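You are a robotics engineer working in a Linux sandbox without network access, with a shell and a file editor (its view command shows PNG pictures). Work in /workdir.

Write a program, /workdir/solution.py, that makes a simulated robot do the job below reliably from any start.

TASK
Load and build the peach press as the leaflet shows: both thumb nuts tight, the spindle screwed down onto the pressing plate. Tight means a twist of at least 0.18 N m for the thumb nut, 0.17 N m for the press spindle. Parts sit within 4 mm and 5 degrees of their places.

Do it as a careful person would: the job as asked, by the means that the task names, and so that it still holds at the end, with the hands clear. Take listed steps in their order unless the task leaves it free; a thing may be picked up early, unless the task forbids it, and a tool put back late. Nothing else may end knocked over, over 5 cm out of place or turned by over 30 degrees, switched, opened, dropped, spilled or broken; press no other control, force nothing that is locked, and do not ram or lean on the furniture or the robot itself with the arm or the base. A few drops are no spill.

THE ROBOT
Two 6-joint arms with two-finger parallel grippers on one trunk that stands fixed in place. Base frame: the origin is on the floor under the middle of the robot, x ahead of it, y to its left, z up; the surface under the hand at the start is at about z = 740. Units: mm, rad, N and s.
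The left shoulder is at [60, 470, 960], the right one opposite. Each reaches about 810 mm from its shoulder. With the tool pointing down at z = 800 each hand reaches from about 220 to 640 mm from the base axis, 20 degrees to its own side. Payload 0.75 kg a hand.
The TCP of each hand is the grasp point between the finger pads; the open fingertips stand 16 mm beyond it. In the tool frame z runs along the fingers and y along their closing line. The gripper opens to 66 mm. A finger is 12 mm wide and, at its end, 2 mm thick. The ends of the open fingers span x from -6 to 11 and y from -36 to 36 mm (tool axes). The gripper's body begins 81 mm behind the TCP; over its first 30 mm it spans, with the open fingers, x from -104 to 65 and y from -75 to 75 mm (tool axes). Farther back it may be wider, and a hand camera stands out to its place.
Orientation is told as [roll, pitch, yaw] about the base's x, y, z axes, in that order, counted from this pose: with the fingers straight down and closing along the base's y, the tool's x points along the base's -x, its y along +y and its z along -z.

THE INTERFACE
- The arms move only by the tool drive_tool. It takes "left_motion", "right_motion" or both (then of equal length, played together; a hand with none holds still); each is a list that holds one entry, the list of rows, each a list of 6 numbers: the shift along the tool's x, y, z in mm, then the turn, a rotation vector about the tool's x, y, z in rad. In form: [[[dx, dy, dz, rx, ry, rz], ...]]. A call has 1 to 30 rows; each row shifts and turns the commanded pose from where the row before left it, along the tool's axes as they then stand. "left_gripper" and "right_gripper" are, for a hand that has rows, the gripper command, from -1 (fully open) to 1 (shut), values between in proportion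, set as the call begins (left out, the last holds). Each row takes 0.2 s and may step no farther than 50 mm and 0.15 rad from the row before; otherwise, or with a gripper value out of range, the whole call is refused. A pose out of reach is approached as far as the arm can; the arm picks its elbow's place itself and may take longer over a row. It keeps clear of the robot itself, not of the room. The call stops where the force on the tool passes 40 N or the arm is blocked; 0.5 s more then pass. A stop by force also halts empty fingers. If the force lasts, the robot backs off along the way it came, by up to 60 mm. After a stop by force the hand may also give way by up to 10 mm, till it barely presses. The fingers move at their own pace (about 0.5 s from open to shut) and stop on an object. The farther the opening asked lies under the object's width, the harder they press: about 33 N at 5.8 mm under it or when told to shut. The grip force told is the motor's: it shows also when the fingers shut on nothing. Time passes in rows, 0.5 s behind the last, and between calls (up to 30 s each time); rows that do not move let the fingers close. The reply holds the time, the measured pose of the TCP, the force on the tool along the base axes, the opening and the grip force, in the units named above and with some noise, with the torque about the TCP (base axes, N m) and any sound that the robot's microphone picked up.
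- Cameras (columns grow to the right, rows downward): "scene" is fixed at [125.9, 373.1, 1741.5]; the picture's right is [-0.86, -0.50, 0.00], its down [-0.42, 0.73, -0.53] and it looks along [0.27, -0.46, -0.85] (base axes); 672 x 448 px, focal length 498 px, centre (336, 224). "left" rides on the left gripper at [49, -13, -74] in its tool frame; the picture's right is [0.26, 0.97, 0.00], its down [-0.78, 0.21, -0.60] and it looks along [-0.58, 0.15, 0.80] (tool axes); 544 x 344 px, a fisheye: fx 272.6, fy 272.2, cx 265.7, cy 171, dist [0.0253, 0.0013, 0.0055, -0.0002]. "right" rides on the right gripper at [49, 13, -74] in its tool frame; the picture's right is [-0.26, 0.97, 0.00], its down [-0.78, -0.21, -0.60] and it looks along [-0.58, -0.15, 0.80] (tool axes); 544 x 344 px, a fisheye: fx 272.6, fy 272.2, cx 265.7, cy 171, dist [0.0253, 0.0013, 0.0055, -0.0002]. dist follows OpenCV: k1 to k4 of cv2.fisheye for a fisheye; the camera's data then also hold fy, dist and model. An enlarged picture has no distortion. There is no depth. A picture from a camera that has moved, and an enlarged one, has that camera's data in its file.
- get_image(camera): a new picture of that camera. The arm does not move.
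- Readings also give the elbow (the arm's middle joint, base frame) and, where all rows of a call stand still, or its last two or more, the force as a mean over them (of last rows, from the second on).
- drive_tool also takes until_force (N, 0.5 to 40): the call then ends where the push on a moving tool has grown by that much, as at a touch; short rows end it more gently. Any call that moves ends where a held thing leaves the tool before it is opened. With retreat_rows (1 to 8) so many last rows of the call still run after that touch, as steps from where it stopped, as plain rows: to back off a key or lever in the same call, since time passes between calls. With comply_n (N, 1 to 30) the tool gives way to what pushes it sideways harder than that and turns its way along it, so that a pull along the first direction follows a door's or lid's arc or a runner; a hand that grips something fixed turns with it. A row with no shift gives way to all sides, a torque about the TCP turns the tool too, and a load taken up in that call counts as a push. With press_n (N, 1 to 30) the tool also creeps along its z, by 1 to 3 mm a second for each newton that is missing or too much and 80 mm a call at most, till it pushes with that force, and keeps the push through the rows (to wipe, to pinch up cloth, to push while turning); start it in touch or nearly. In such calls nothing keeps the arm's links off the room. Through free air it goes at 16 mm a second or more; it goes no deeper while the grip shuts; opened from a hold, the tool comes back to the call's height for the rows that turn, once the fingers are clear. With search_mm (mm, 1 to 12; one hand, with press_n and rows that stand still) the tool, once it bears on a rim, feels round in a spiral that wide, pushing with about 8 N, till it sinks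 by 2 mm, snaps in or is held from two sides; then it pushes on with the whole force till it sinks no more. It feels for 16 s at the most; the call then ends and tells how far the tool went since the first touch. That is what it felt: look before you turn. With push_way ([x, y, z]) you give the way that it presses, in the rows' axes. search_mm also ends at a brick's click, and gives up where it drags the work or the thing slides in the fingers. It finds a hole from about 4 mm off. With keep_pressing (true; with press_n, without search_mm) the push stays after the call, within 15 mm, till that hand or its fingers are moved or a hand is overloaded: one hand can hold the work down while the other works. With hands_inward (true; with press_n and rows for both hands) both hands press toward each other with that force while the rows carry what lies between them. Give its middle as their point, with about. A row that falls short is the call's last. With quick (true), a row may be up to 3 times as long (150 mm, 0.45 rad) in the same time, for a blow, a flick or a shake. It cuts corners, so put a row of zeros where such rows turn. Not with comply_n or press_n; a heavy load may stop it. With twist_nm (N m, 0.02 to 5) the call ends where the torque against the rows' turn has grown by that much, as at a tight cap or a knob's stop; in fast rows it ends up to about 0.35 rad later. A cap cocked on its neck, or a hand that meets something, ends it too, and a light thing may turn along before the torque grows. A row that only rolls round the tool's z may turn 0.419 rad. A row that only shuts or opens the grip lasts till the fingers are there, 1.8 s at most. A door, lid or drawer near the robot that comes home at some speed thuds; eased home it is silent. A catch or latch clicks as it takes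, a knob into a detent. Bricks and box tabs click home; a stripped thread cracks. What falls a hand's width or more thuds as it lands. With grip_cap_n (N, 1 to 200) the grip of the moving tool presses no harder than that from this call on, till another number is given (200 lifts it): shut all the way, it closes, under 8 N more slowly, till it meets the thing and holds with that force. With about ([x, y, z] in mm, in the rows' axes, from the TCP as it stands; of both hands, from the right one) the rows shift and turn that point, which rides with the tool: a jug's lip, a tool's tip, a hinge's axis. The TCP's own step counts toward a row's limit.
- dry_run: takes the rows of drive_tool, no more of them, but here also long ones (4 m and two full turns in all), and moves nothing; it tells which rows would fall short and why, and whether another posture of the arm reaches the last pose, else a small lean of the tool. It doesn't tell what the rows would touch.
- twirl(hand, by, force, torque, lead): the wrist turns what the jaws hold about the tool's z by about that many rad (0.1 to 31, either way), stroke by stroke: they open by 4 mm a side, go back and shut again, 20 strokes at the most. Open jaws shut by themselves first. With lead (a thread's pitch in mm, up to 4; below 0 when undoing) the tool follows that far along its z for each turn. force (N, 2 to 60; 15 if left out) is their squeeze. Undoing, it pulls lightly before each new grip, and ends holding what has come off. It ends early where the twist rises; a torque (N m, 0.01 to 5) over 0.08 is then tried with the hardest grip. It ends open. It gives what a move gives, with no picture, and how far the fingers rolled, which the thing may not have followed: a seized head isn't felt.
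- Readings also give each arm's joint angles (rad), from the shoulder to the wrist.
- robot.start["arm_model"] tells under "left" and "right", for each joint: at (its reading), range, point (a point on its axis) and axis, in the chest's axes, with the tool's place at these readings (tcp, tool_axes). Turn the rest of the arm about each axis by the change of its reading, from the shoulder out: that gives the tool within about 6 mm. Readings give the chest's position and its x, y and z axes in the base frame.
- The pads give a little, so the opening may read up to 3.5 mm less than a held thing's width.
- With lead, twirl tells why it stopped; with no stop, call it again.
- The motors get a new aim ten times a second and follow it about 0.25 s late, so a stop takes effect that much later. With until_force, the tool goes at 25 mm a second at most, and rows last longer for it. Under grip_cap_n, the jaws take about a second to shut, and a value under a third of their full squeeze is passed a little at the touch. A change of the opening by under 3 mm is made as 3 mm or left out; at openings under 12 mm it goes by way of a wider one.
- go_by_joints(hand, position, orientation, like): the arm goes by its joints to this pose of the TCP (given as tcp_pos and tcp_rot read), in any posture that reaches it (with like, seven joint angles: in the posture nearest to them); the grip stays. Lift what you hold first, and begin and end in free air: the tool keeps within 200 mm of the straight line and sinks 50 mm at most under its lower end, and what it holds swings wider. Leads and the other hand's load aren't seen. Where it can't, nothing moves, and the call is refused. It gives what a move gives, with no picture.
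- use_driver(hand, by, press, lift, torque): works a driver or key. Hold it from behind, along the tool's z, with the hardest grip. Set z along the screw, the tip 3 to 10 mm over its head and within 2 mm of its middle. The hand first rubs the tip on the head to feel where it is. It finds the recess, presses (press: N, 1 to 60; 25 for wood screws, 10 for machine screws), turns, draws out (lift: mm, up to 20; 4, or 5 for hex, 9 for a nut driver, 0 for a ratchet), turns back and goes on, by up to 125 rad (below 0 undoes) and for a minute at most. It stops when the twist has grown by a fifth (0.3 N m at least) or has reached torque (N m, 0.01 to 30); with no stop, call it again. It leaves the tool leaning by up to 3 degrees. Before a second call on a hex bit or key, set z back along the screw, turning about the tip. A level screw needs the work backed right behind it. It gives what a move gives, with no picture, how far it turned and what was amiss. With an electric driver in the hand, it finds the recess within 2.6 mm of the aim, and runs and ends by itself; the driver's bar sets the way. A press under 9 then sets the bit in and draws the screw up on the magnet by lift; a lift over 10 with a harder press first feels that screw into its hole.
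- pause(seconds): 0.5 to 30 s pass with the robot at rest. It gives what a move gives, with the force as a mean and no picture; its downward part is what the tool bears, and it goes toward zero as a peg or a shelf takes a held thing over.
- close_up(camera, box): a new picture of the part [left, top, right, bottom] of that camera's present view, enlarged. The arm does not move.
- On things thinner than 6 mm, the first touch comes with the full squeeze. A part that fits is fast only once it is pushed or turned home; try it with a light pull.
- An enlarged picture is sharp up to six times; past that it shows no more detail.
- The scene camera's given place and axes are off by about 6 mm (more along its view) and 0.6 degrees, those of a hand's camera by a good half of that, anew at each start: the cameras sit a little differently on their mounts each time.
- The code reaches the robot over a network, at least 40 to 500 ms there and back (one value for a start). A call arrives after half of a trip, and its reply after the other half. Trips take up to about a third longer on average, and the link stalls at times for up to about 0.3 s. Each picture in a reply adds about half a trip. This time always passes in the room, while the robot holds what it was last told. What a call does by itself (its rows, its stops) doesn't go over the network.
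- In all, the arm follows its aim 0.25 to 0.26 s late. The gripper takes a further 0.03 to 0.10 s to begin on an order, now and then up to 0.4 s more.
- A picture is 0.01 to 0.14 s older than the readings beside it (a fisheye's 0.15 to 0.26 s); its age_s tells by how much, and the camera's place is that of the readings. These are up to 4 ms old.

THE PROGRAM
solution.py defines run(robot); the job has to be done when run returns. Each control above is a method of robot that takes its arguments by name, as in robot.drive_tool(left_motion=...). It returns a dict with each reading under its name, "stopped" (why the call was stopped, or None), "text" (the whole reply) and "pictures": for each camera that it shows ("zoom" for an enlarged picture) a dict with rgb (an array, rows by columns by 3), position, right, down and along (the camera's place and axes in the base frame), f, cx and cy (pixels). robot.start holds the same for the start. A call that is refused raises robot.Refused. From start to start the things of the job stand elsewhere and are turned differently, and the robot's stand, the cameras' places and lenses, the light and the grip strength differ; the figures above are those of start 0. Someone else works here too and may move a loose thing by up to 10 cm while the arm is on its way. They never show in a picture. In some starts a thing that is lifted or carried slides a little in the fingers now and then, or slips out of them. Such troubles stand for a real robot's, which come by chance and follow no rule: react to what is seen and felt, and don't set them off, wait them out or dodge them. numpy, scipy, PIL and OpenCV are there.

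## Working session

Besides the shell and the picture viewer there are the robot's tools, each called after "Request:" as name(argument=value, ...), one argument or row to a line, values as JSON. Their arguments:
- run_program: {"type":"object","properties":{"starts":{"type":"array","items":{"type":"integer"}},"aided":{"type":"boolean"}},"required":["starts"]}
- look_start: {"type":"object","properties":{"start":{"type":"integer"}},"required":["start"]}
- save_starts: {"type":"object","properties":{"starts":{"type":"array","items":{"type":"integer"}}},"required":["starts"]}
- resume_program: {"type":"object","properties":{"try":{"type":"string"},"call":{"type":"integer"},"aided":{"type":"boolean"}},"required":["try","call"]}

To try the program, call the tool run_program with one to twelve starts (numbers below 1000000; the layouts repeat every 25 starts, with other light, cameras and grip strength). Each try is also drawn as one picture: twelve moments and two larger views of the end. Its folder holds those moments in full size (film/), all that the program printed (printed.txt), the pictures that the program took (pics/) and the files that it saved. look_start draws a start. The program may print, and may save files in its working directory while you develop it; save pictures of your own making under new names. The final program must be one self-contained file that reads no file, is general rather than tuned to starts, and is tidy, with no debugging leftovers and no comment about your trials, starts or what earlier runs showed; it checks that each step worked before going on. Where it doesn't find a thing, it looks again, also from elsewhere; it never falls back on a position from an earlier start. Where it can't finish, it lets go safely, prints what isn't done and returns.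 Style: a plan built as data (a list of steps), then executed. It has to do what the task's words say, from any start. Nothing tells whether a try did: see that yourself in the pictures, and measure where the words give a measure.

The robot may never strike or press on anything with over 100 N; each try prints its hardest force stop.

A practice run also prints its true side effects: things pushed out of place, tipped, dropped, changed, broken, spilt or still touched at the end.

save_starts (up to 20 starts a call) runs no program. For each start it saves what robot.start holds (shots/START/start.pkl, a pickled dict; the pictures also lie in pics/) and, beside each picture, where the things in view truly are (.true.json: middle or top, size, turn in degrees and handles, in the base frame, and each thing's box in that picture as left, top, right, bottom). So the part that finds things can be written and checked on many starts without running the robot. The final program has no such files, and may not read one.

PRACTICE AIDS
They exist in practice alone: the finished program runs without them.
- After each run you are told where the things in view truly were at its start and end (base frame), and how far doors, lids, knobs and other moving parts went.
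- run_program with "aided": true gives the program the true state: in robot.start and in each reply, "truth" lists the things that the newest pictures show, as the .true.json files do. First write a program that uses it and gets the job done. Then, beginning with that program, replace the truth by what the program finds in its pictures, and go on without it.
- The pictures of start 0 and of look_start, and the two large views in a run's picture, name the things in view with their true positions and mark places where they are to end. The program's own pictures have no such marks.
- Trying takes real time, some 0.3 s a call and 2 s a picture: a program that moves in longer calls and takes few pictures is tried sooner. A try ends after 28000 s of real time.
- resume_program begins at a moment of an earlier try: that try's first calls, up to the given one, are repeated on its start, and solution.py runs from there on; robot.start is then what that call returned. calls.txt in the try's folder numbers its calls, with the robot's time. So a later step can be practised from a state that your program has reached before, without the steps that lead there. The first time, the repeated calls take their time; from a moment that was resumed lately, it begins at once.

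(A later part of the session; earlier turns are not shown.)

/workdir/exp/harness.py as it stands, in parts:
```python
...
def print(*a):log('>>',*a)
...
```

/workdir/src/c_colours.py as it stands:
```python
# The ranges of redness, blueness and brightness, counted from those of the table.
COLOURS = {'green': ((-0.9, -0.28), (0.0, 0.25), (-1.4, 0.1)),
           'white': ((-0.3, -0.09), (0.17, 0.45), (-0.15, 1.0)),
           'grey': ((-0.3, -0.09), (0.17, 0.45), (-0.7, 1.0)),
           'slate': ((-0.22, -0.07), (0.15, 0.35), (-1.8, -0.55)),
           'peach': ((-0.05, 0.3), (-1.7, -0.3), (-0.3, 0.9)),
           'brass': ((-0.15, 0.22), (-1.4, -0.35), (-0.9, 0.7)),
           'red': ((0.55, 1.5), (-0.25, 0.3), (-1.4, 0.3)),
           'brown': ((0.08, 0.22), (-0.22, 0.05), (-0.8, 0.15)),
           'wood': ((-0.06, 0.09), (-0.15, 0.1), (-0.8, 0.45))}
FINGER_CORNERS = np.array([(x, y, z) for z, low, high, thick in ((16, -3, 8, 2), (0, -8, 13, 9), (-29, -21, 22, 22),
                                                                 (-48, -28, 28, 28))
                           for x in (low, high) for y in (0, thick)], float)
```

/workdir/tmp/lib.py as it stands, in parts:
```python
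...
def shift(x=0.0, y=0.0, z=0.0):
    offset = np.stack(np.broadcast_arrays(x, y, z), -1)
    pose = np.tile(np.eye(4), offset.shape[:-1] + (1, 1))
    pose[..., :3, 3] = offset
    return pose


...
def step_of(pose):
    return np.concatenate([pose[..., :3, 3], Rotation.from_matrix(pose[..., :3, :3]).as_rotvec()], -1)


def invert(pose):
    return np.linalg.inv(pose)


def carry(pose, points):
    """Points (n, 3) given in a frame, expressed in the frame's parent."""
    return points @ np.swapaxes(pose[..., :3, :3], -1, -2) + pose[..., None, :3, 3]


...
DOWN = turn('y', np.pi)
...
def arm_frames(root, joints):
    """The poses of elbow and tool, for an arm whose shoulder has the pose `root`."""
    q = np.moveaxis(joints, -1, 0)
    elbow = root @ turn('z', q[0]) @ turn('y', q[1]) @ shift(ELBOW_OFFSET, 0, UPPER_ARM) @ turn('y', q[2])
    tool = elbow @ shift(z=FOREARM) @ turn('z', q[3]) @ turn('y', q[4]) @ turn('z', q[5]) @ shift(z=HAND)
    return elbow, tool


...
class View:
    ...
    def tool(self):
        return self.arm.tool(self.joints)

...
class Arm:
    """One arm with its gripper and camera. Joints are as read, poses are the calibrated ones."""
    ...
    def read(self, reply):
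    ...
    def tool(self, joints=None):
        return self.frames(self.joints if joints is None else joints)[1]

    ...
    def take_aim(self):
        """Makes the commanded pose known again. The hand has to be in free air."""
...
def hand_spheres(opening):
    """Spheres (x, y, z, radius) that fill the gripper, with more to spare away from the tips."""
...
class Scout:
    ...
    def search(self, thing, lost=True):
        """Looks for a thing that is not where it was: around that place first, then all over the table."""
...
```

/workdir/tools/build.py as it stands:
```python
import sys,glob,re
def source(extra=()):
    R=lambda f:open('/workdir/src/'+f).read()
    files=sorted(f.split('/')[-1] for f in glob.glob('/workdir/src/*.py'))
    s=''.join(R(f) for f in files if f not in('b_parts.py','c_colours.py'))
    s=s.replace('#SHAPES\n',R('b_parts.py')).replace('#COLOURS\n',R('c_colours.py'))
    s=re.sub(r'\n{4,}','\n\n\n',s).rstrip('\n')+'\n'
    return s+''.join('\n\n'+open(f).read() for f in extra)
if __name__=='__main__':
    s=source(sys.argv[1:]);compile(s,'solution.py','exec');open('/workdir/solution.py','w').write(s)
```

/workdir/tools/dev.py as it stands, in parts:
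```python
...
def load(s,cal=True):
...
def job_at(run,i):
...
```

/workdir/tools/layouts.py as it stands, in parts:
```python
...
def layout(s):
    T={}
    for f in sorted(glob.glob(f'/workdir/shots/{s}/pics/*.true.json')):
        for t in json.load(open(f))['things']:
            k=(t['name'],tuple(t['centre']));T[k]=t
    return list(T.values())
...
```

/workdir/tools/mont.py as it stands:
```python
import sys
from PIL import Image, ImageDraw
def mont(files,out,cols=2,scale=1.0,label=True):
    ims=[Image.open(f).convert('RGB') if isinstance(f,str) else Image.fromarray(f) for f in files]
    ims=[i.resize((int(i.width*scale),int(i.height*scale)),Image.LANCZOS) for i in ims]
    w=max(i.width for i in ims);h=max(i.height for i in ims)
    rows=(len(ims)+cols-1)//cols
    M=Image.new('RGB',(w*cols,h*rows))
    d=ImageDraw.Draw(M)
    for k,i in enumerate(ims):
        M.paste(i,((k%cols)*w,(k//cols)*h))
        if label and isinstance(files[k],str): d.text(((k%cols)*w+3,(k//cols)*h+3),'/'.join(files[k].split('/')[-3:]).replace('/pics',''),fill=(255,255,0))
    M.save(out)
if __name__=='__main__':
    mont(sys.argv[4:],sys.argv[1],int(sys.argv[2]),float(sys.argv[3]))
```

View /workdir/tmp/m.png

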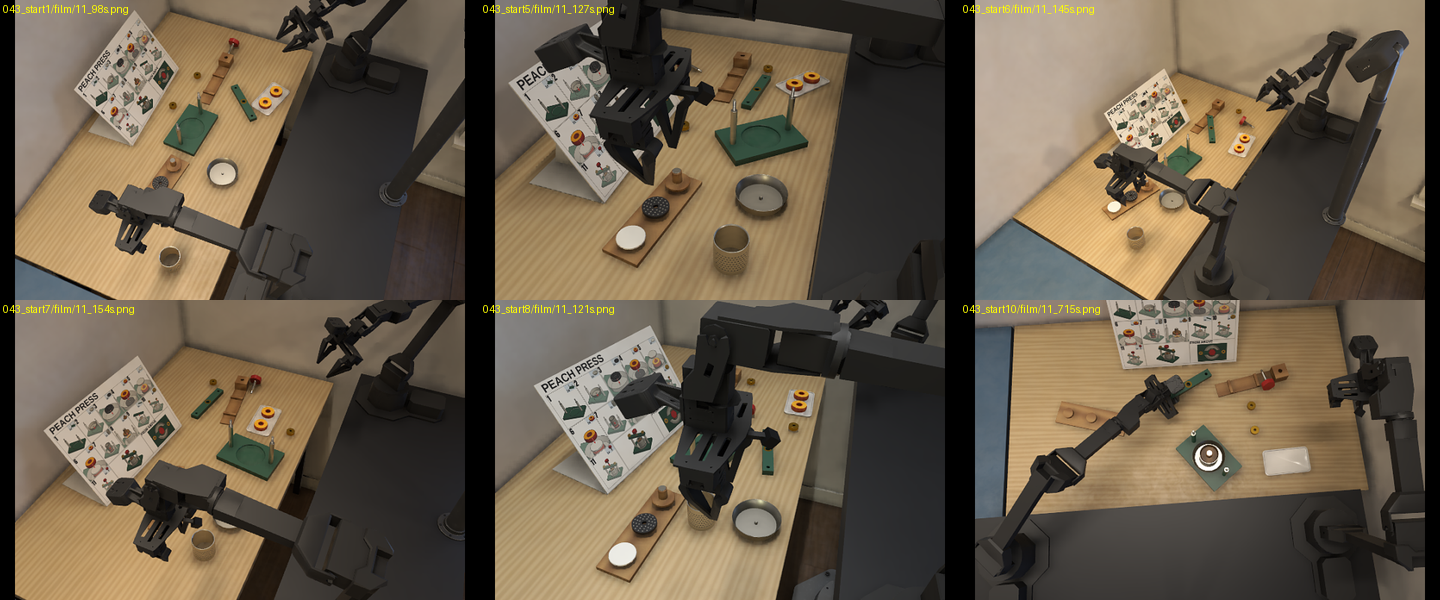

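```bash
cd /workdir; tail -n 32 runs/043_start3/log.txt | cut -c1-330; tail -n 40 runs/043_start3/calls.txt | tr '\n' ';'
```

```text
[598 805s 932]     settle True 4 [-0.5 -0.   0.4] [-0.8  0.7 -0.2] F [-5.3 -7.9 -2.9]
[599 808s 940]   grip right 28.1 6.7 tilt 1 q [0.97, 0.69, 1.07, 0.03, 1.42, -2.8]
[603 820s 969]   stroke False left 2.2 [-3.4 -4.4  0.6]
[605 821s 971]   measure NUT e0.81 p0.19 s1.00 moved [ 0.1 -0.   0. ] [ 0.1  0.1 -0. ] truth [ 2.5 -1.7 -0.8]
[607 824s 972]     settle True 2 [-0.1  0.3 -0.4] [-0.4  0.4 -0.2] F [3.4 3.1 0.4]
[608 827s 982]   grip right 28.1 6.0 tilt 0 q [0.97, 0.69, 1.09, 0.03, 1.39, -2.8]
[613 847s 1045]   stroke False left 1.1 [-0.8 -1.7  2.2]
[615 848s 1050]   measure NUT e0.80 p0.27 s1.00 moved [-0.2  0.1 -0.1] [-0.1  0.1 -0. ] truth [ 2.3 -1.6 -0.1]
[618 851s 1054]     settle True 3 [-0.1 -0.1 -0.3] [-0.6  0.4 -0.2] F [-1.7 -2.7 -2.2]
[619 854s 1065]   grip right 27.7 6.2 tilt 0 q [0.97, 0.69, 1.09, 0.02, 1.39, -2.8]
[622 866s 1115] !! drive_tool ['stopped in row 10 (right hand): the torque grew by the amount asked; the commanded pose is now the measured one']
[625 871s 1131]   stroke True left -0.1 [-1.5 -1.2 -0.5]
[628 874s 1134]   measure NUT e0.05 p0.00 s1.00 moved [ 1.4  0.1 -3.9] [-0.3  0.3  0. ] 
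[630 876s 1135]     settle True 2 [ 0.   0.9 -0. ] [ 1.  -0.2 -0.3] F [ 4.4  6.6 -0.7]
[636 880s 1138]   grip right 0.0 21.0 tilt 1 q [0.97, 0.67, 1.12, 0.03, 1.35, -2.66]
[661 901s 1150]   tighten 0.03 31 left -0.1
[666 908s 1154]     settle False 5 [-0.4  0.4  0.9] [  0.2  -0.1 -21.6] F [ 1.8  3.  -0.1]
[667 913s 1156]   grip right 0.0 7.8 tilt 0 q [0.97, 0.68, 1.1, 0.03, 1.37, -2.42]
[668 914s 1157] 82, in run
    log('==',i,title);action(job,**details);pickle.dump(state(job,i+1),open(f'state{i+1}.pkl','wb'))
                      ~~~~~~^^^^^^^^^^^^^^^
  File "solution.py", line 1827, in fit_part
    twist = screwing.run()
  File "solution.py", line 1695, in run
    seated = self.stroke()
  File "solution.py", line 1956, in stroke
    watch('before',WATCH);t=_stroke(self);log('  stroke',t,'left',round(self.left_to_go(),1),self.arm.force);watch('after',WATCH);return t
                            ~~~~~~~^^^^^^
  File "solution.py", line 1660, in stroke
    raise Slipped(f'the {self.thing.name} is not between the fingers')
<run_path>.Slipped: the first thumb nut is not between the fingers

629 874.7 s drive_tool;630 875.5 s drive_tool;631 876.3 s drive_tool;632 877.1 s drive_tool;633 877.9 s drive_tool;634 878.7 s drive_tool;635 879.5 s drive_tool;636 880.4 s drive_tool;637 881.2 s drive_tool;638 882.0 s drive_tool;639 882.8 s drive_tool;640 883.7 s drive_tool;641 884.5 s drive_tool;642 885.2 s drive_tool;643 886.0 s drive_tool;644 886.8 s drive_tool;645 887.6 s drive_tool;646 888.4 s drive_tool;647 889.2 s drive_tool;648 889.9 s drive_tool;649 890.7 s drive_tool;650 891.5 s drive_tool;651 892.3 s drive_tool;652 893.1 s drive_tool;653 893.9 s drive_tool;654 894.7 s drive_tool;655 895.4 s drive_tool;656 896.2 s drive_tool;657 897.0 s drive_tool;658 897.8 s drive_tool;659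 898.6 s drive_tool;660 899.4 s drive_tool;661 901.0 s drive_tool;662 902.4 s drive_tool;663 903.8 s drive_tool;664 905.2 s drive_tool;665 906.6 s drive_tool;666 907.9 s drive_tool;667 912.7 s drive_tool;668 913.9 s drive_tool;
```

```bash
cd /workdir; for s in 2 4; do echo == $s; cat runs/043_start$s/log.txt | cut -c1-300 | grep -v settle | head -70; done
```

```text
== 2
[0 0s 0] == 0 look over the table
[86 165s 303] found press base [384, -17, 812]; leaflet [751, -68, 872]; cross bar [569, -4, 748]; first peach ring [284, -287, 751]; second peach ring [306, -214, 751]; press spindle [427, -359, 756]; juice pan [256, 397, 754]; drain plate [571, 296, 764]; divider plate [540, 375, 763]; pressing pl
[86 165s 303] == 1 bring the base within reach
[89 201s 320]   find_base BASE e0.73 p0.88 s0.83 moved [0.3 0.5 0.3] [ 0.1  0.1 -0.1] truth [ 4.3 -1.1  0.8]
[91 205s 322]     pull True [315.8  33.  800.5] [316.3  34.6 802. ] F [-2.6  7.4  3.6] 43.9
[95 210s 325]   grip left 15.5 20.9 tilt 52 q [-1.31, 0.81, 1.51, 1.02, 1.16, -2.2]
[96 213s 328] !! drive_tool ["left hand out of reach, approached as far as the arm can: row 8 (row 8: the arm would meet the robot's body; short by 3.0 mm and 0.0 rad)", 'stopped in row 9 (left hand): the held thing left the tool; the commanded pose is now the measured one']
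[96 213s 328]     pull False [279.4  15.8 789. ] [241.9  -6.5 792.6] F [ 1.1  0.9 -0.1] 0.0
[97 214s 329] !! drive_tool ["left hand out of reach, approached as far as the arm can: row 2 (row 2: the arm would meet the robot's body; short by 4.0 mm and 0.0 rad)"]
[97 214s 329]     pull False [279.1  12.8 792.8] [238.9  -9.3 792.6] F [ 2.7 11.4 -0.1] 0.0
[98 216s 329] !! drive_tool ["left hand out of reach, approached as far as the arm can: row 1 (row 1: the arm would meet the robot's body; short by 8.0 mm and 0.017 rad)"]
[98 216s 329]     pull False [278.9  12.4 793.1] [234.8 -10.2 792.6] F [ 3.4 11.   0.4] 0.0
[99 217s 330] !! drive_tool ["left hand out of reach, approached as far as the arm can: row 1 (row 1: the arm would meet the robot's body; short by 8.0 mm and 0.017 rad)"]
[99 217s 330]     pull False [279.   12.  793.2] [231.2 -11.9 792.6] F [ 3.5  9.4 -0.1] 0.0
[100 218s 331] !! drive_tool ["left hand out of reach, approached as far as the arm can: row 1 (row 1: the arm would meet the robot's body; short by 8.0 mm and 0.017 rad)"]
[100 218s 331]     pull False [279.   11.8 793.3] [227.5 -13.4 792.6] F [ 3.3  9.8 -0.3] 0.0
[101 219s 331] !! drive_tool ["left hand out of reach, approached as far as the arm can: row 1 (row 1: the arm would meet the robot's body; short by 8.0 mm and 0.017 rad)"]
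[101 219s 331]     pull False [279.   11.6 793.4] [223.8 -15.  792.6] F [ 3.6  8.8 -0.1] 0.0
[104 223s 334] !! drive_tool ["left hand out of reach, approached as far as the arm can: row 1 (row 1: the arm would meet the robot's body; short by 7.0 mm and 0.0 rad)"]
[111 237s 343] == 2 juice pan into the base
[116 248s 350]   recheck PAN e0.68 p1.00 s0.87 moved [1.3 0.5 1.3] [0.  0.2 0. ] truth [8.6 0.5 1.8]
[127 264s 358]   grip left 3.6 21.2 tilt 20 q [-0.12, 0.39, 2.23, -0.21, 0.89, 1.31]
[133 276s 369]   measure_load PAN e0.62 p0.97 s0.73 moved [-1.3  3.9  0.1] [-0.6  1.3  0. ] truth [ 5.8 -1.6 -1.1]
[133 276s 370]   measure_load PAN e0.44 p0.99 s0.73 moved [-1.7  3.4 -0.9] [0.  1.3 3.7] truth [ 6.  -2.2 -2.1]
[133 276s 370]   measure BASE e0.63 p0.47 s0.14 moved [-0.1 -0.8  0. ] [ 0.1 -0.1  0.8] truth [ 5.6 -0.4  0.5]
[136 280s 373]   measure_load PAN e0.61 p0.95 s0.73 moved [0.  0.2 0.1] [0.5 0.2 0. ] truth [ 4.9 -1.7 -1.9]
[136 280s 374]   measure_load PAN e0.47 p0.95 s0.72 moved [-0.3 -0.4 -0.8] [ 0.7 -0.2  1.3] truth [ 5.1 -2.5 -2.7]
[136 280s 374]   measure BASE e0.72 p0.48 s0.15 moved [ 0.2 -0.1 -0.7] [ 0.1 -0.1  0.1] truth [ 5.5 -0.2 -0.2]
[147 296s 385]   measure BASE e0.92 p0.56 s0.08 moved [-0.4  0.7  0.4] [ 0.  -0.  -0.7] truth [ 5.3 -1.   0.9]
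[147 296s 385]   is_seated PAN e0.73 p1.00 s0.88 moved [1.1 0.7 0.2] [-0.2 -0.2  0. ] truth [ 5.3 -0.7  1. ]
[147 296s 385] == 3 drain plate onto the pin
[151 303s 389]   ~ look base(364,-20,811,141,0) pan(364,-19,765,-116,0)
[151 303s 390]   recheck DRAIN e0.84 p0.99 s1.00 moved [ 1.8 -0.3  0.3] [-0.  0.  0.] truth [ 7.1 -1.7  0.1]
[167 324s 400]   grip left 54.0 21.5 tilt 1 q [-0.31, 0.88, 1.15, -0.04, 1.14, -0.07]
[174 336s 409]   ~ look drain(363,-20,791,-104,1)
[174 336s 410]   measure_load DRAIN e0.73 p0.95 s0.82 moved [-0.1  0.4 -0.2] [ 0.1 -0.1  0. ] truth [ 5.6 -0.6 -0.4]
[174 336s 410]   measure PRESS e0.64 p0.38 s0.26 moved [ 0.9  0.  -0.3] [-0.1 -0.6 -0.4] truth [ 5.  -1.   0.2]
[196 364s 432] >> drain plate: it does not go down, trying again
[202 374s 440]   ~ look drain(363,-20,790,-105,0)
[202 374s 440]   measure_load DRAIN e0.74 p0.88 s0.82 moved [ 0.1 -0.  -0.1] [ 0.1 -0.4 -0. ] truth [ 5.3 -0.8 -0.5]
[202 374s 440]   measure PRESS e0.66 p0.31 s0.26 moved [-0.2  0.4 -0.1] [-0.2 -0.5 -0. ] truth [ 4.8 -1.4  0.4]
[215 390s 454] >> drain plate: it does not go down, trying again
[222 401s 463]   ~ look drain(363,-19,791,-105,1)
[222 401s 463]   measure_load DRAIN e0.74 p0.97 s0.82 moved [ 0.  0. -0.] [-0.  0. -0.] truth [ 5.5 -1.5 -0.5]
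[222 401s 464]   measure PRESS e0.68 p0.42 s0.27 moved [-0.1 -0.1 -0. ] [-0.2 -0.5  0. ] truth [ 4.9 -1.5  0.5]
[236 419s 479] >> drain plate: it does not go down, trying again
[242 428s 487]   ~ look drain(362,-19,789,-105,1)
[242 428s 487]   measure_load DRAIN e0.79 p0.95 s0.82 moved [ 0. -0.  0.] [ 0.2 -0.2 -0. ] truth [ 5.4 -1.1 -1.3]
[242 428s 487]   measure PRESS e0.70 p0.32 s0.26 moved [-0.3  0.1  0.3] [-0.4 -0.2 -0.2] truth [ 4.6 -1.6  0.7]
[260 451s 508] >> drain plate: it does not go down, trying again
[267 461s 519]   ~ look drain(363,-19,787,-105,1)
[267 461s 519]   measure_load DRAIN e0.76 p0.95 s0.81 moved [ 0. -0.  0.] [-0.1  0.1 -0. ] truth [ 5.  -0.9 -0.5]
[267 461s 519]   measure PRESS e0.68 p0.35 s0.26 moved [ 0.  -0.1  0.2] [-0.3 -0.3  0.1] truth [ 4.8 -1.5  0.7]
[279 477s 536] >> drain plate: it does not go down, trying again
[285 486s 546]   ~ look drain(363,-19,788,-104,1)
[285 486s 546]   measure_load DRAIN e0.80 p0.85 s0.81 moved [-0. -0.  0.] [0.1 0.1 0. ] truth [ 5.1 -1.1 -1.3]
[285 486s 547]   measure PRESS e0.69 p0.35 s0.26 moved [ 0.2 -0.1  0.2] [-0.3 -0.3  0.1] truth [ 4.8 -1.4  0.7]
[296 500s 558] >> drain plate: it does not go down, trying again
[297 503s 561] tate{i+1}.pkl','wb'))
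                      ~~~~~~^^^^^^^^^^^^^^^
  File "solution.py", line 1823, in fit_part
    if not any(self.careful(thing, self.try_seat, seat) for _ in range(10)):
           ~~~^^^^^^^^^^^^^^^^^^^^^^^^^^^^^^^^^^^^^^^^^^^^^^^^^^^^^^^^^^^^^
  File "solution.py", line 1823, in <genexpr>
    if not any(self.careful(thing, self.try_seat, seat) for _ in range(10)):
               ~~~~~~~~~~~~^^^^^^^^^^^^^^^^^^^^^^^^^^^^
  File "solution.py", line 1753, in careful
    return action(*details, **options)
  File "solution.py", line 1816, in try_seat
    raise Trouble(f'the {thing.name} does not go into its place')
== 4
[0 0s 0] == 0 look over the table
[85 169s 295] found press base [467, -104, 812]; leaflet [718, 23, 872]; cross bar [609, -359, 760]; first peach ring [281, -363, 752]; second peach ring [273, -438, 752]; press spindle [406, -513, 756]; juice pan [304, 334, 754]; drain plate [491, 279, 764]; divider plate [464, 360, 763]; pressing 
[85 169s 295] == 1 bring the base within reach
[88 204s 315]   find_base BASE e0.71 p0.88 s0.80 moved [ 1.2 -1.3 -0.5] [-0.1 -0.2  0.2] truth [-0.4  5.4  0. ]
[90 209s 317]     pull True [375.2 -95.5 795.4] [376.2 -93.6 799.7] F [-0.7  3.1  2.7] 43.9
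[93 213s 320]   grip right 15.7 25.0 tilt 62 q [1.19, 0.91, 1.42, -1.1, 1.37, 2.35]
[94 216s 322] !! drive_tool ['the right wrist leant on something, up to 5 N', 'stopped in row 10 (right hand): the held thing left the tool; the commanded pose is now the measured one']
[94 216s 322]     pull False [313.6 -99.2 789.9] [240.8 -91.2 792.6] F [-0.4 -0.7  0.3] 0.0
[95 218s 323] !! drive_tool ["right hand out of reach, approached as far as the arm can: row 6 (row 6: the arm would meet the robot's body; short by 8.0 mm and 0.0 rad)", 'the right wrist leant on something, up to 10 N']
[95 218s 323]     pull False [291.5 -94.9 802.1] [236.9 -90.2 792.6] F [13.6  5.1 -6.3] 0.0
[96 219s 324] !! drive_tool ["right hand out of reach, approached as far as the arm can: row 1 (row 1: the arm would meet the robot's body; short by 8.0 mm and 0.0 rad)"]
[96 219s 324]     pull False [291.4 -94.9 802.2] [232.9 -90.5 792.6] F [14.4  4.9 -5.1] 0.0
[97 220s 324] !! drive_tool ["right hand out of reach, approached as far as the arm can: row 1 (row 1: the arm would meet the robot's body; short by 8.0 mm and 0.0 rad)"]
[97 220s 324]     pull False [291.3 -94.9 802.4] [228.9 -90.2 792.6] F [13.9  4.7 -5.8] 0.0
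[98 221s 325] !! drive_tool ["right hand out of reach, approached as far as the arm can: row 1 (row 1: the arm would meet the robot's body; short by 9.0 mm and 0.0 rad)"]
[98 221s 325]     pull False [291.4 -94.8 802.6] [224.9 -89.8 792.6] F [13.7 11.  -4.6] 0.0
[99 223s 326] !! drive_tool ["right hand out of reach, approached as far as the arm can: row 1 (row 1: the arm would meet the robot's body; short by 8.0 mm and 0.0 rad)"]
[99 223s 326]     pull False [291.5 -94.8 802.5] [220.9 -89.6 792.6] F [15.6 11.  -6.2] 0.0
[111 247s 342]   find_base BASE e0.73 p0.95 s0.79 moved [ 1.  -0.9 -0.7] [-0.3 -0.1  0.1] truth [-0.   4.6  0.3]
[113 252s 344]     pull True [352.4 -98.  801.2] [ 353.3 -102.6  802. ] F [ 1.9  6.4 -0.3] 43.9
[116 255s 346]   grip right 15.9 25.1 tilt 52 q [1.17, 0.89, 1.34, -0.82, 1.46, 2.35]
[117 259s 349] !! drive_tool ['stopped in row 13 (right hand): the held thing left the tool; the commanded pose is now the measured one']
[117 259s 349]     pull False [277.8 -97.5 796.1] [241.7 -89.7 794.5] F [-0.7 -3.   1.4] 0.0
[118 261s 350]     pull True [247.9 -86.6 799.7] [237.9 -88.2 794.5] F [ 4.7 -6.2  6. ] 0.0
[131 287s 365]   find_base BASE e0.69 p0.93 s0.78 moved [ 0.4 -0.3 -0.5] [-0.1 -0.   0. ] truth [0.6 4.1 0.6]
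[133 291s 367]     pull True [ 301.2 -107.2  803.2] [ 303.2 -106.9  802. ] F [-0.5  1.4  3.2] 43.8
[137 295s 369]   grip right 15.7 24.1 tilt 52 q [1.26, 0.84, 1.46, -0.77, 1.48, 2.44]
[138 297s 371] !! drive_tool ["right hand out of reach, approached as far as the arm can: row 5 (row 5: the arm would meet the robot's body; short by 4.0 mm and 0.0 rad)"]
[138 297s 371]     pull False [ 297.4 -113.1  793.7] [242.4 -88.4 794.1] F [ 12.2 -12.3   2.1] 15.9
[139 299s 372] !! drive_tool ["right hand out of reach, approached as far as the arm can: row 1 (row 1: the arm would meet the robot's body; short by 8.0 mm and 0.0 rad)"]
[139 299s 372]     pull False [ 295.6 -112.8  793.9] [239.  -86.2 794.1] F [ 13.6 -10.2   2.3] 15.7
[140 300s 373] !! drive_tool ["right hand out of reach, approached as far as the arm can: row 1 (row 1: the arm would meet the robot's body; short by 8.0 mm and 0.0 rad)"]
[140 300s 373]     pull False [ 295.6 -112.8  793.9] [235.4 -84.4 794.1] F [13.5 -9.1  1.3] 15.7
[141 301s 374] !! drive_tool ["right hand out of reach, approached as far as the arm can: row 1 (row 1: the arm would meet the robot's body; short by 8.0 mm and 0.0 rad)"]
[141 301s 374]     pull False [ 295.7 -112.7  793.9] [231.8 -82.7 794.1] F [13.9 -9.1  2.4] 15.7
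[142 302s 375] !! drive_tool ["right hand out of reach, approached as far as the arm can: row 1 (row 1: the arm would meet the robot's body; short by 8.0 mm and 0.0 rad)"]
[142 302s 375]     pull False [ 295.7 -112.7  793.9] [228.2 -81.  794.1] F [13.8 -9.4  2.1] 15.7
[143 303s 376] !! drive_tool ["right hand out of reach, approached as far as the arm can: row 1 (row 1: the arm would meet the robot's body; short by 9.0 mm and 0.0 rad)"]
[143 303s 376]     pull False [ 295.7 -112.7  793.9] [224.6 -79.3 794.1] F [13.6 -9.   2.5] 15.6
[152 319s 385] == 2 juice pan into the base
[157 331s 391]   recheck PAN e0.64 p1.00 s0.84 moved [ 0.8 -0.8 -0.3] [ 0.1  0.3 -0. ] truth [-2.6  2.8  0.2]
[157 331s 392]   recheck PAN e0.61 p1.00 s0.86 moved [ 0.1 -0.9 -1. ] [ 0.5  0.8 -2.2] truth [-3.2  2.5 -0.5]
[164 342s 397]   grip left 3.5 24.6 tilt 20 q [-0.45, 0.55, 1.89, -0.07, 1.03, 1.44]
[169 355s 408]   measure_load PAN e0.65 p0.94 s0.72 moved [-0.4  1.8  0.4] [-0.   1.8  0. ] truth [ 0.8  2.3 -1.2]
[169 355s 408]   measure_load PAN e0.57 p0.91 s0.72 moved [-0.6  1.6  0.2] [-0.4  1.3 -2.2] truth [ 0.9  2.1 -1.4]
[169 355s 408]   measure BASE e0.69 p0.50 s0.10 moved [ 0.  -0.1 -0.7] [ 0.  -0.   0.5] truth [ 0.7  2.8 -0.2]
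[186 377s 424]   measure BASE e0.74 p0.55 s0.07 moved [-0.3  0.   0.5] [-0.1 -0.  -0.1] truth [1.1 2.6 1. ]
[186 377s 424]   is_seated PAN e0.75 p0.98 s0.87 moved [ 0.4 -0.  -1.8] [ 0.   0.2 -0. ] truth [ 0.9  3.1 -0.8]
[186 377s 424] == 3 drain plate onto the pin
[190 385s 428]   ~ look base(373,-111,811,-176,0) pan(373,-111,765,120,0)
[190 385s 429]   recheck DRAIN e0.85 p1.00 s1.00 moved [ 0.7 -0.2 -0.1] [ 0. -0. -0.] truth [-1.7  3.6 -0.3]
[204 405s 438]   grip left 53.6 24.9 tilt 23 q [-0.26, 0.64, 1.7, -0.58, 0.76, 1.74]
[209 416s 449]   ~ look drain(374,-113,802,-53,1)
[209 416s 449]   measure_load DRAIN e0.87 p0.80 s0.77 moved [0.2 0.  0.6] [ 0.9 -0.  -0. ] truth [ 0.5  2.1 -0.9]
[209 416s 450]   measure PRESS e0.66 p0.62 s0.36 moved [0.2 0.3 0.5] [-0.1 -0.1 -0.4] truth [0.9 2.3 1. ]
[213 424s 458] !! drive_tool ['stops so far: 1, the hardest at 49 N', 'stopped in row 4 (left hand): the force on the tool passed its limit at 49 N (the readings are from after the stop); the commanded pose is now the measured one']
[218 432s 466] !! drive_tool ['stops so far: 2, the hardest at 51 N', 'stopped in row 4 (left hand): the force on the tool passed its limit at 51 N (the readings are from after the stop); the commanded pose is now the measured one']
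[218 432s 466] >> drain plate: it does not go down, trying again
[223 444s 477] !! drive_tool ['stops so far: 3, the hardest at 51 N', 'stopped in row 10 (left hand): the force on the tool passed its limit at 45 N (the readings are from after the stop); the commanded pose is now the measured one']
[223 444s 477] ~~~~~~^^^^^^^^^^^^^^^^^^^^^^^^^^^^
  File "solution.py", line 1753, in careful
    return action(*details, **options)
  File "solution.py", line 1810, in try_seat
    goal = self.bring_over(arm, seat)
  File "solution.py", line 1764, in bring_over
    goal = self.hands.hover(arm, self.press.goal(seat), seat.entry)
  File "solution.py", line 1424, in hover
    self.room.travel(arm, arm.solve(shift(z=entry + HOVER) @ goal @ invert(arm.in_hand)))
    ~~~~~~~~~~~~~~~~^^^^^^^^^^^^^^^^^^^^^^^^^^^^^^^^^^^^^^^^^^^^^^^^^^^^^^^^^^^^^^^^^^^^^
  File "solution.py", line 984, in travel
```

```bash
cd /workdir; sed -n 616,629p runs/043_start3/calls.txt; grep -n '>>\|!!\|==' runs/043_start3/log.txt | cut -c1-260; ls runs/043_start3/ov06*; ls runs/043_start3/film; python tools/mont.py tmp/m.png 3 0.9 runs/043_start3/ov0605.jpg runs/043_start3/ov0615.jpg runs/043_start3/ov0628.jpg
```

```text
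616 849.2 s drive_tool
617 850.0 s drive_tool
618 850.7 s drive_tool
619 854.1 s drive_tool
620 855.4 s drive_tool
621 863.6 s drive_tool
622 866.3 s drive_tool
623 867.1 s drive_tool
624 867.9 s go_by_joints
625 871.3 s drive_tool
626 872.4 s pause
627 873.5 s pause
628 873.5 s close_up
629 874.7 s drive_tool
1:[0 0s 0] == 0 look over the table
3:[81 130s 272] == 1 bring the base within reach
4:[81 130s 272] == 2 juice pan into the base
17:[128 213s 325] == 3 drain plate onto the pin
42:[206 310s 397] == 4 first peach ring
56:[248 358s 435] == 5 divider plate
79:[314 447s 497] == 6 second peach ring
93:[344 488s 532] == 7 sleeve over the stack
114:[399 553s 593] == 8 pressing plate into the sleeve
132:[456 611s 649] == 9 cross bar onto the studs
151:[503 670s 738] == 10 first thumb nut, tight
194:[622 866s 1115] !! drive_tool ['stopped in row 10 (right hand): the torque grew by the amount asked; the commanded pose is now the measured one']
203:    log('==',i,title);action(job,**details);pickle.dump(state(job,i+1),open(f'state{i+1}.pkl','wb'))
runs/043_start3/ov0605.jpg
runs/043_start3/ov0615.jpg
runs/043_start3/ov0628.jpg
00_0s.png
01_22s.png
02_67s.png
03_92s.png
04_174s.png
05_221s.png
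06_305s.png
07_378s.png
08_520s.png
09_642s.png
10_840s.png
11_914s.png
```

View /workdir/tmp/m.png

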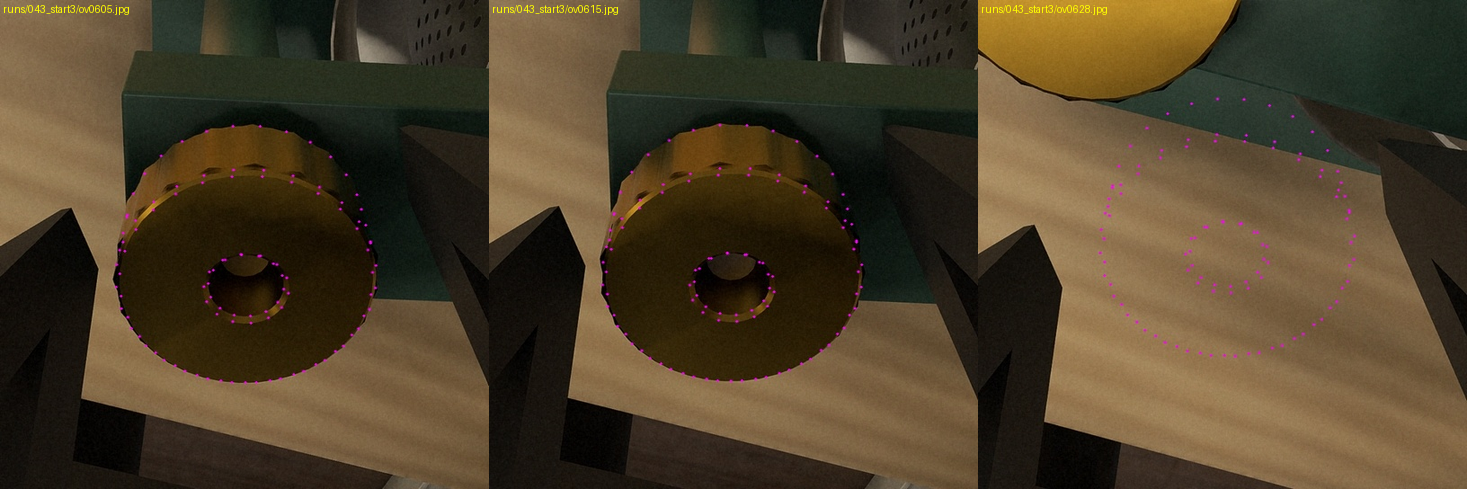

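```bash
cd /workdir; grep -v settle runs/043_start10/log.txt | sed -n '2,4p' | cut -c1-900;  tail -n 22 runs/043_start10/log.txt | cut -c1-300; ls -t tmp/*.py | head -12; grep -l "true.json" tmp/*.py tools/*.py; ls shots/2 shots/2/pics
```

```text
[91 185s 307] found press base [320, -133, 812]; leaflet [746, -52, 872]; cross bar [596, -89, 748]; first peach ring [290, -441, 750]; second peach ring [289, -365, 750]; press spindle [598, -359, 756]; juice pan [269, 107, 754]; drain plate [489, 268, 764]; divider plate [513, 350, 763]; pressing plate [468, 188, 778]; plate board [492, 270, 750]; fruit dish [290, -403, 742]; first thumb nut [407, -303, 748]; second thumb nut [498, -300, 748]; press sleeve [265, 247, 773]; spindle rest [591, -309, 760] 164.0 -674.0
[91 185s 307] == 1 bring the base within reach
[91 185s 307] == 2 juice pan into the base
[374 675s 675] == 9 cross bar onto the studs
[380 688s 685]   recheck BAR e0.82 p1.00 s1.00 moved [ 0.3 -0.1 -0.4] [ 0.5 -0.2 -0. ] truth [-10.2   7.2  -0.4]
[386 697s 690]     settle True 4 [ 0.6 -0.2  2. ] [0.  0.  0.2] F [ 2.5 -2.6  0.5]
[389 702s 693]     settle True 3 [-0.7 -0.2  0.7] [-0.6 -0.1  0.2] F [-0.6 -0.9  1. ]
[392 707s 696]     settle True 3 [-0.3  0.2  0.5] [-0.4 -0.5  0. ] F [-11.4  10.3   4.3]
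[393 709s 697]   grip left 31.5 33.6 tilt 45 q [-0.77, 1.16, 0.81, -0.1, 0.34, 0.33]
[396 714s 703] !! drive_tool ['stops so far: 1, the hardest at 40 N', 'stopped in row 4 (left hand): the force on the tool passed its limit at 40 N (the readings are from after the stop); the commanded pose is now the measured one']
[396 714s 703] ^^^^^^^^^^^^^^^^^^^
  File "solution.py", line 1753, in careful
    return action(*details, **options)
  File "solution.py", line 1804, in try_seat
    self.hands.set_aside(thing, put_costs)
    ~~~~~~~~~~~~~~~~~~~~^^^^^^^^^^^^^^^^^^
  File "solution.py", line 1354, in set_aside
    goal = self.hover(arm, spot, 0)
  File "solution.py", line 1424, in hover
    self.room.travel(arm, arm.solve(shift(z=entry + HOVER) @ goal @ invert(arm.in_hand)))
    ~~~~~~~~~~~~~~~~^^^^^^^^^^^^^^^^^^^^^^^^^^^^^^^^^^^^^^^^^^^^^^^^^^^^^^^^^^^^^^^^^^^^^
  File "solution.py", line 984, in travel
    raise Trouble(f'the {arm.side} arm was stopped on its way')
<run_path>.Trouble: the left arm was stopped on its way

tmp/lib.py
tmp/t45.py
tmp/t44.py
tmp/t43.py
tmp/t42.py
tmp/t41.py
tmp/t40.py
tmp/t21.py
tmp/plot.py
tmp/t20.py
tmp/t15.py
tmp/t14.py
tools/layouts.py
shots/2:
pics
start.pkl

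shots/2/pics:
000_left.json
000_left.png
000_left.true.json
000_right.json
000_right.png
000_right.true.json
000_scene.json
000_scene.png
000_scene.true.json
```

```bash
cd /workdir; cat tools/layouts.py; for f in tmp/t40.py tmp/t41.py tmp/t21.py tmp/plot.py; do echo "# $f"; cat $f; done; sed -n 392,396p runs/043_start10/calls.txt
```

```text
import json,glob,numpy as np
def layout(s):
    T={}
    for f in sorted(glob.glob(f'/workdir/shots/{s}/pics/*.true.json')):
        for t in json.load(open(f))['things']:
            k=(t['name'],tuple(t['centre']));T[k]=t
    return list(T.values())
if __name__=='__main__':
  for s in range(20):
    o=[]
    for t in layout(s):
        c=np.array(t['centre']);dl=np.hypot(c[0]-60,c[1]-470);dr=np.hypot(c[0]-60,c[1]+470)
        n=t['name'].replace('press ','').replace('thumb ','').replace('peach ','').replace(' plate','').replace('juice ','').replace('cross ','')
        if n in('fruit dish','plate board'):continue
        if n=='base':
            a=np.radians(t['yaw']);u=78*np.array([np.cos(a),np.sin(a)]);P=[c[:2]+u,c[:2]-u]
            o.insert(0,f"BASE({c[0]:.0f},{c[1]:.0f},{t['yaw']:.0f}) L{dl:.0f} R{dr:.0f} posts "+' '.join(f"L{np.hypot(p[0]-60,p[1]-470):.0f}/R{np.hypot(p[0]-60,p[1]+470):.0f}" for p in P)+'\n   ')
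        else:o.append(f"{n}{'L' if dl<dr else 'R'}{min(dl,dr):.0f}"+(f"/{max(dl,dr):.0f}" if max(dl,dr)<740 else ''))
    print(s,' '.join(o))
# tmp/t40.py
exec(open('/workdir/tools/dev.py').read())
job=job_at('037_start0',6)
for k,t in job.named.items(): print(k,t.middle.round())
th=job.named['second peach ring']
print(np.isfinite(job.hands.pick_costs(th)).sum((1,2)))
g=GRIPS[RING];tools=th.pose@likenesses(RING)[:,None]@g.tools
arm=job.arms[1]
rc=reach_costs(arm,tools,25);print(np.isfinite(rc).sum())
gaps=job.room.clearance(arm,work_postures(arm,tools[np.isfinite(rc)],25),g.opening,[th]);print(np.sort(gaps[:,0])[::-1][:10])
seat=Seat(th,45,0,[job.named['drain plate']],0)
print(job.hands.put_costs(th,shift(z=g.drop)@job.press.goal(seat),0))
print(job.hands.pick_costs(th).min(1))
# tmp/t41.py
exec(open('/workdir/tools/dev.py').read())
for i in (1,2):
    job=job_at('037_start0',i)
    h=Hauler(job.hands,job.base);print(job.base.pose[:2,3],heading(job.base.pose[:3,0])/DEG,h.awkwardness(job.base.pose))
    p=h.next_pull();print(p and p[:4], p and carry(job.base.pose,np.array([[p[0],0,0]])))
    print([ (round(c,1),po,t) for c,po,t,th in h.pulls()[:5]])
# tmp/t21.py
import pickle,sys;sys.path.insert(0,'/workdir/tmp')
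from plot import *
O=pickle.load(open(f'/workdir/runs/{sys.argv[1]}_start0/fric.pkl','rb'));rows=[]
for rec in O:
    A=np.degrees([r[2] for r in rec]);J=np.degrees([r[3] for r in rec]);n=np.arange(len(A));R=np.degrees([r[4] for r in rec])[:,[0,1,3,4,5,6]]*[-1,1,1,-1,1,-1]
    ims=[plot([(n,A[:,j]-J[0,j]),(n,J[:,j]-J[0,j]),(n,R[:,j]-R[0,j])],W=640,H=220,title=f'q{j+1}') for j in range(6)]
    rows+=[np.hstack(ims[k:k+2]) for k in(0,2,4)]
cv2.imwrite('/workdir/tmp/m.png',np.vstack(rows))
# tmp/plot.py
import numpy as np,cv2
def plot(series,W=420,H=240,title=''):
    im=np.full((H,W,3),255,np.uint8);X=np.concatenate([s[0] for s in series]);Y=np.concatenate([s[1] for s in series])
    x0,x1,y0,y1=X.min(),X.max(),Y.min(),Y.max();y1+=1e-9
    P=lambda x,y:(int(30+(x-x0)/(x1-x0)*(W-40)),int(H-15-(y-y0)/(y1-y0)*(H-30)))
    for s,c in zip(series,[(200,0,0),(0,0,220),(0,150,0),(0,0,0)]*3):
        p=[P(x,y) for x,y in zip(s[0],s[1])]
        if len(s)<3:
            for a,b in zip(p,p[1:]):cv2.line(im,a,b,c,1,cv2.LINE_AA)
        for a in p:cv2.circle(im,a,1,c,-1)
    cv2.putText(im,f'{title} y {y0:.2f}..{y1:.2f} x {x0:.1f}..{x1:.1f}',(2,11),0,.4,(0,0,0));return im
392 707.1 s drive_tool
393 709.0 s drive_tool
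394 711.1 s drive_tool
395 712.8 s drive_tool
396 714.4 s drive_tool
```

View /workdir/runs/043_start10/film.png

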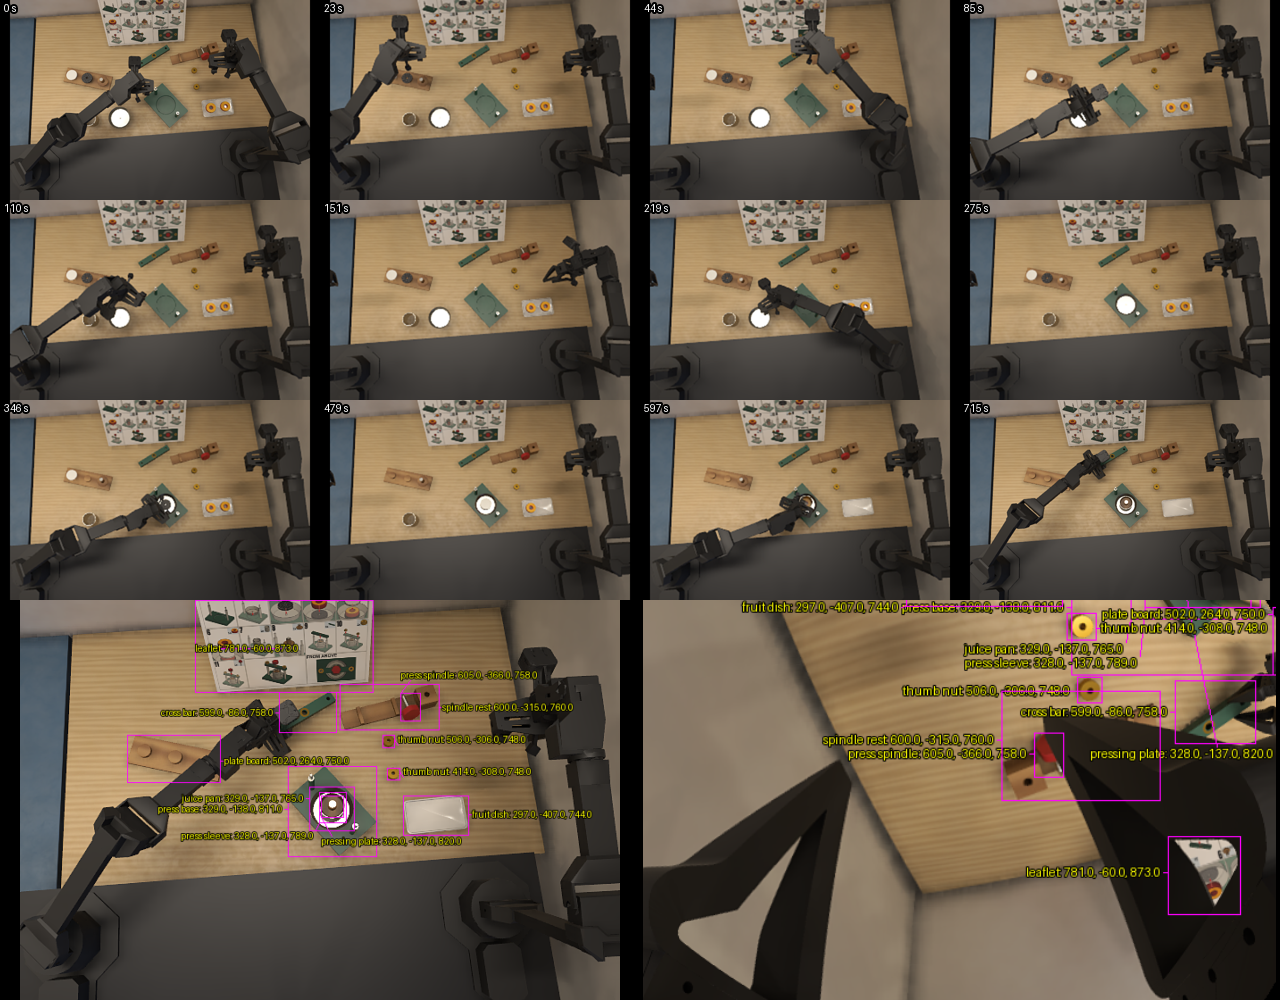

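```bash
cd /workdir; python - <<'E'
import pickle,json
S=pickle.load(open('shots/2/start.pkl','rb'));print([k for k in S])
import sys;sys.path.insert(0,'tools')
from layouts import layout
for t in layout(2):
    if t['name'] in('press spindle','cross bar','leaflet','spindle rest','press base'):print({k:v for k,v in t.items() if k!='box'})
for s in range(20):print(s,len(layout(s)),end='; ')
E
grep -h '>>' runs/043*/log.txt | cut -c1-150 | grep -v 'does not go'
cat > tmp/t46.py <<'E'
exec(open('/workdir/tools/dev.py').read())
for run,side,q,tcp in(('043_start2',0,[-1.31, 0.81, 1.51, 1.02, 1.16, -2.2],[279,12.4,793]),('043_start4',1,[1.19, 0.91, 1.42, -1.1, 1.37, 2.35],[291.4,-94.9,802.2]),('043_start4',1,[1.26, 0.84, 1.46, -0.77, 1.48, 2.44],[295.6,-112.8,793.9])):
    job=job_at(run,1);a=job.arms[side];T=a.tool(np.array(q));T[:3,3]=tcp
    H=hand_spheres(16);c=carry(T,H[:,:3]);low=c[:,2]-H[:,3];o=np.argsort(low)
    print(run,job.room.front,[(H[i,:3].tolist(),c[i].round().tolist(),round(low[i])) for i in o if c[i,0]<240][:3])
E
python tmp/t46.py
```

```text
['stopped', 'text', 't', 'left_tcp_pos', 'left_tcp_rot', 'left_ft_force', 'left_ft_torque', 'left_opening', 'left_grasp_force', 'left_joint angles', 'left_elbow', 'right_tcp_pos', 'right_tcp_rot', 'right_ft_force', 'right_ft_torque', 'right_opening', 'right_grasp_force', 'right_joint angles', 'right_elbow', 'chest position', 'chest axes', 'pictures', 'arm_model']
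{'name': 'press base', 'centre': [379.0, -16.0, 811.0], 'size': [200.0, 130.0, 143.0], 'yaw': 135.0, 'tilt': 0, 'foot_top_z': [740.0, 883.0]}
{'name': 'cross bar', 'centre': [564.0, -2.0, 748.0], 'size': [188.0, 30.0, 16.0], 'yaw': 69.0, 'tilt': 0, 'foot_top_z': [740.0, 756.0]}
{'name': 'press spindle', 'centre': [423.0, -357.0, 756.0], 'size': [50.0, 50.0, 78.0], 'yaw': 98.0, 'tilt': 71, 'foot_top_z': [719.0, 793.0]}
{'name': 'spindle rest', 'centre': [507.0, -310.0, 760.0], 'size': [260.0, 50.0, 40.0], 'yaw': -90.0, 'tilt': 0, 'foot_top_z': [740.0, 780.0]}
0 14; 1 15; 2 15; 3 14; 4 16; 5 16; 6 15; 7 14; 8 13; 9 16; 10 16; 11 15; 12 14; 13 14; 14 15; 15 16; 16 15; 17 15; 18 15; 19 14; [585 853s 1116] >> first thumb nut: 0.29 N m, -1.1 mm over its seat
[721 1071s 1481] >> second thumb nut: 0.29 N m, 0.6 mm over its seat
[759 1117s 1535] >> press spindle: it does not sit well, taking it up again
[953 1400s 2037] >> press spindle: 0.27 N m, -1.6 mm over its seat
043_start2 184.0 [([48.0, -18.0, -82.0], [191.0, -26.0, 806.0], 782), ([48.0, 0.0, -82.0], [187.0, -9.0, 806.0], 782), ([48.0, 18.0, -82.0], [183.0, 9.0, 806.0], 782)]
043_start4 168.0 [([48.0, -18.0, -82.0], [200.0, -62.0, 799.0], 775), ([48.0, 0.0, -82.0], [209.0, -47.0, 799.0], 775), ([48.0, 18.0, -82.0], [219.0, -31.0, 799.0], 775)]
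043_start4 168.0 [([48.0, 0.0, -82.0], [230.0, -45.0, 806.0], 782), ([48.0, -18.0, -82.0], [217.0, -58.0, 806.0], 782), ([9.0, -22.0, -83.0], [231.0, -77.0, 838.0], 819)]
```

```bash
cd /workdir; cat > exp/slab.py <<'E'
import re
def run(robot):
    for side,ys in(('left',(0,150,330)),('right',(-100,-330,-500))):
        arm=Arm(robot,side);arm.take_aim();T0=arm_frames(arm.given_root,arm.aim)[1]
        for y in ys:
            out=[]
            for x in (150,180,190,200,210,220,230,250):
                Ts=[T0,shift(x,y,900)@DOWN]+[shift(x,y,z)@DOWN for z in range(860,720,-5)]
                rows=step_of(invert(np.array(Ts[:-1]))@np.array(Ts[1:])).tolist()
                r=robot.dry_run(**{side+'_motion':[rows]});m=re.search(r'row (\d+)[^\n]{0,70}',r['text'])
                out.append((x,m and (865-5*(int(m.group(1))-1),'body' in r['text'])))
            print(side,y,out)
    print(r['text'][:600])
E
python tools/build.py exp/slab.py
```

```text
(no output)
```

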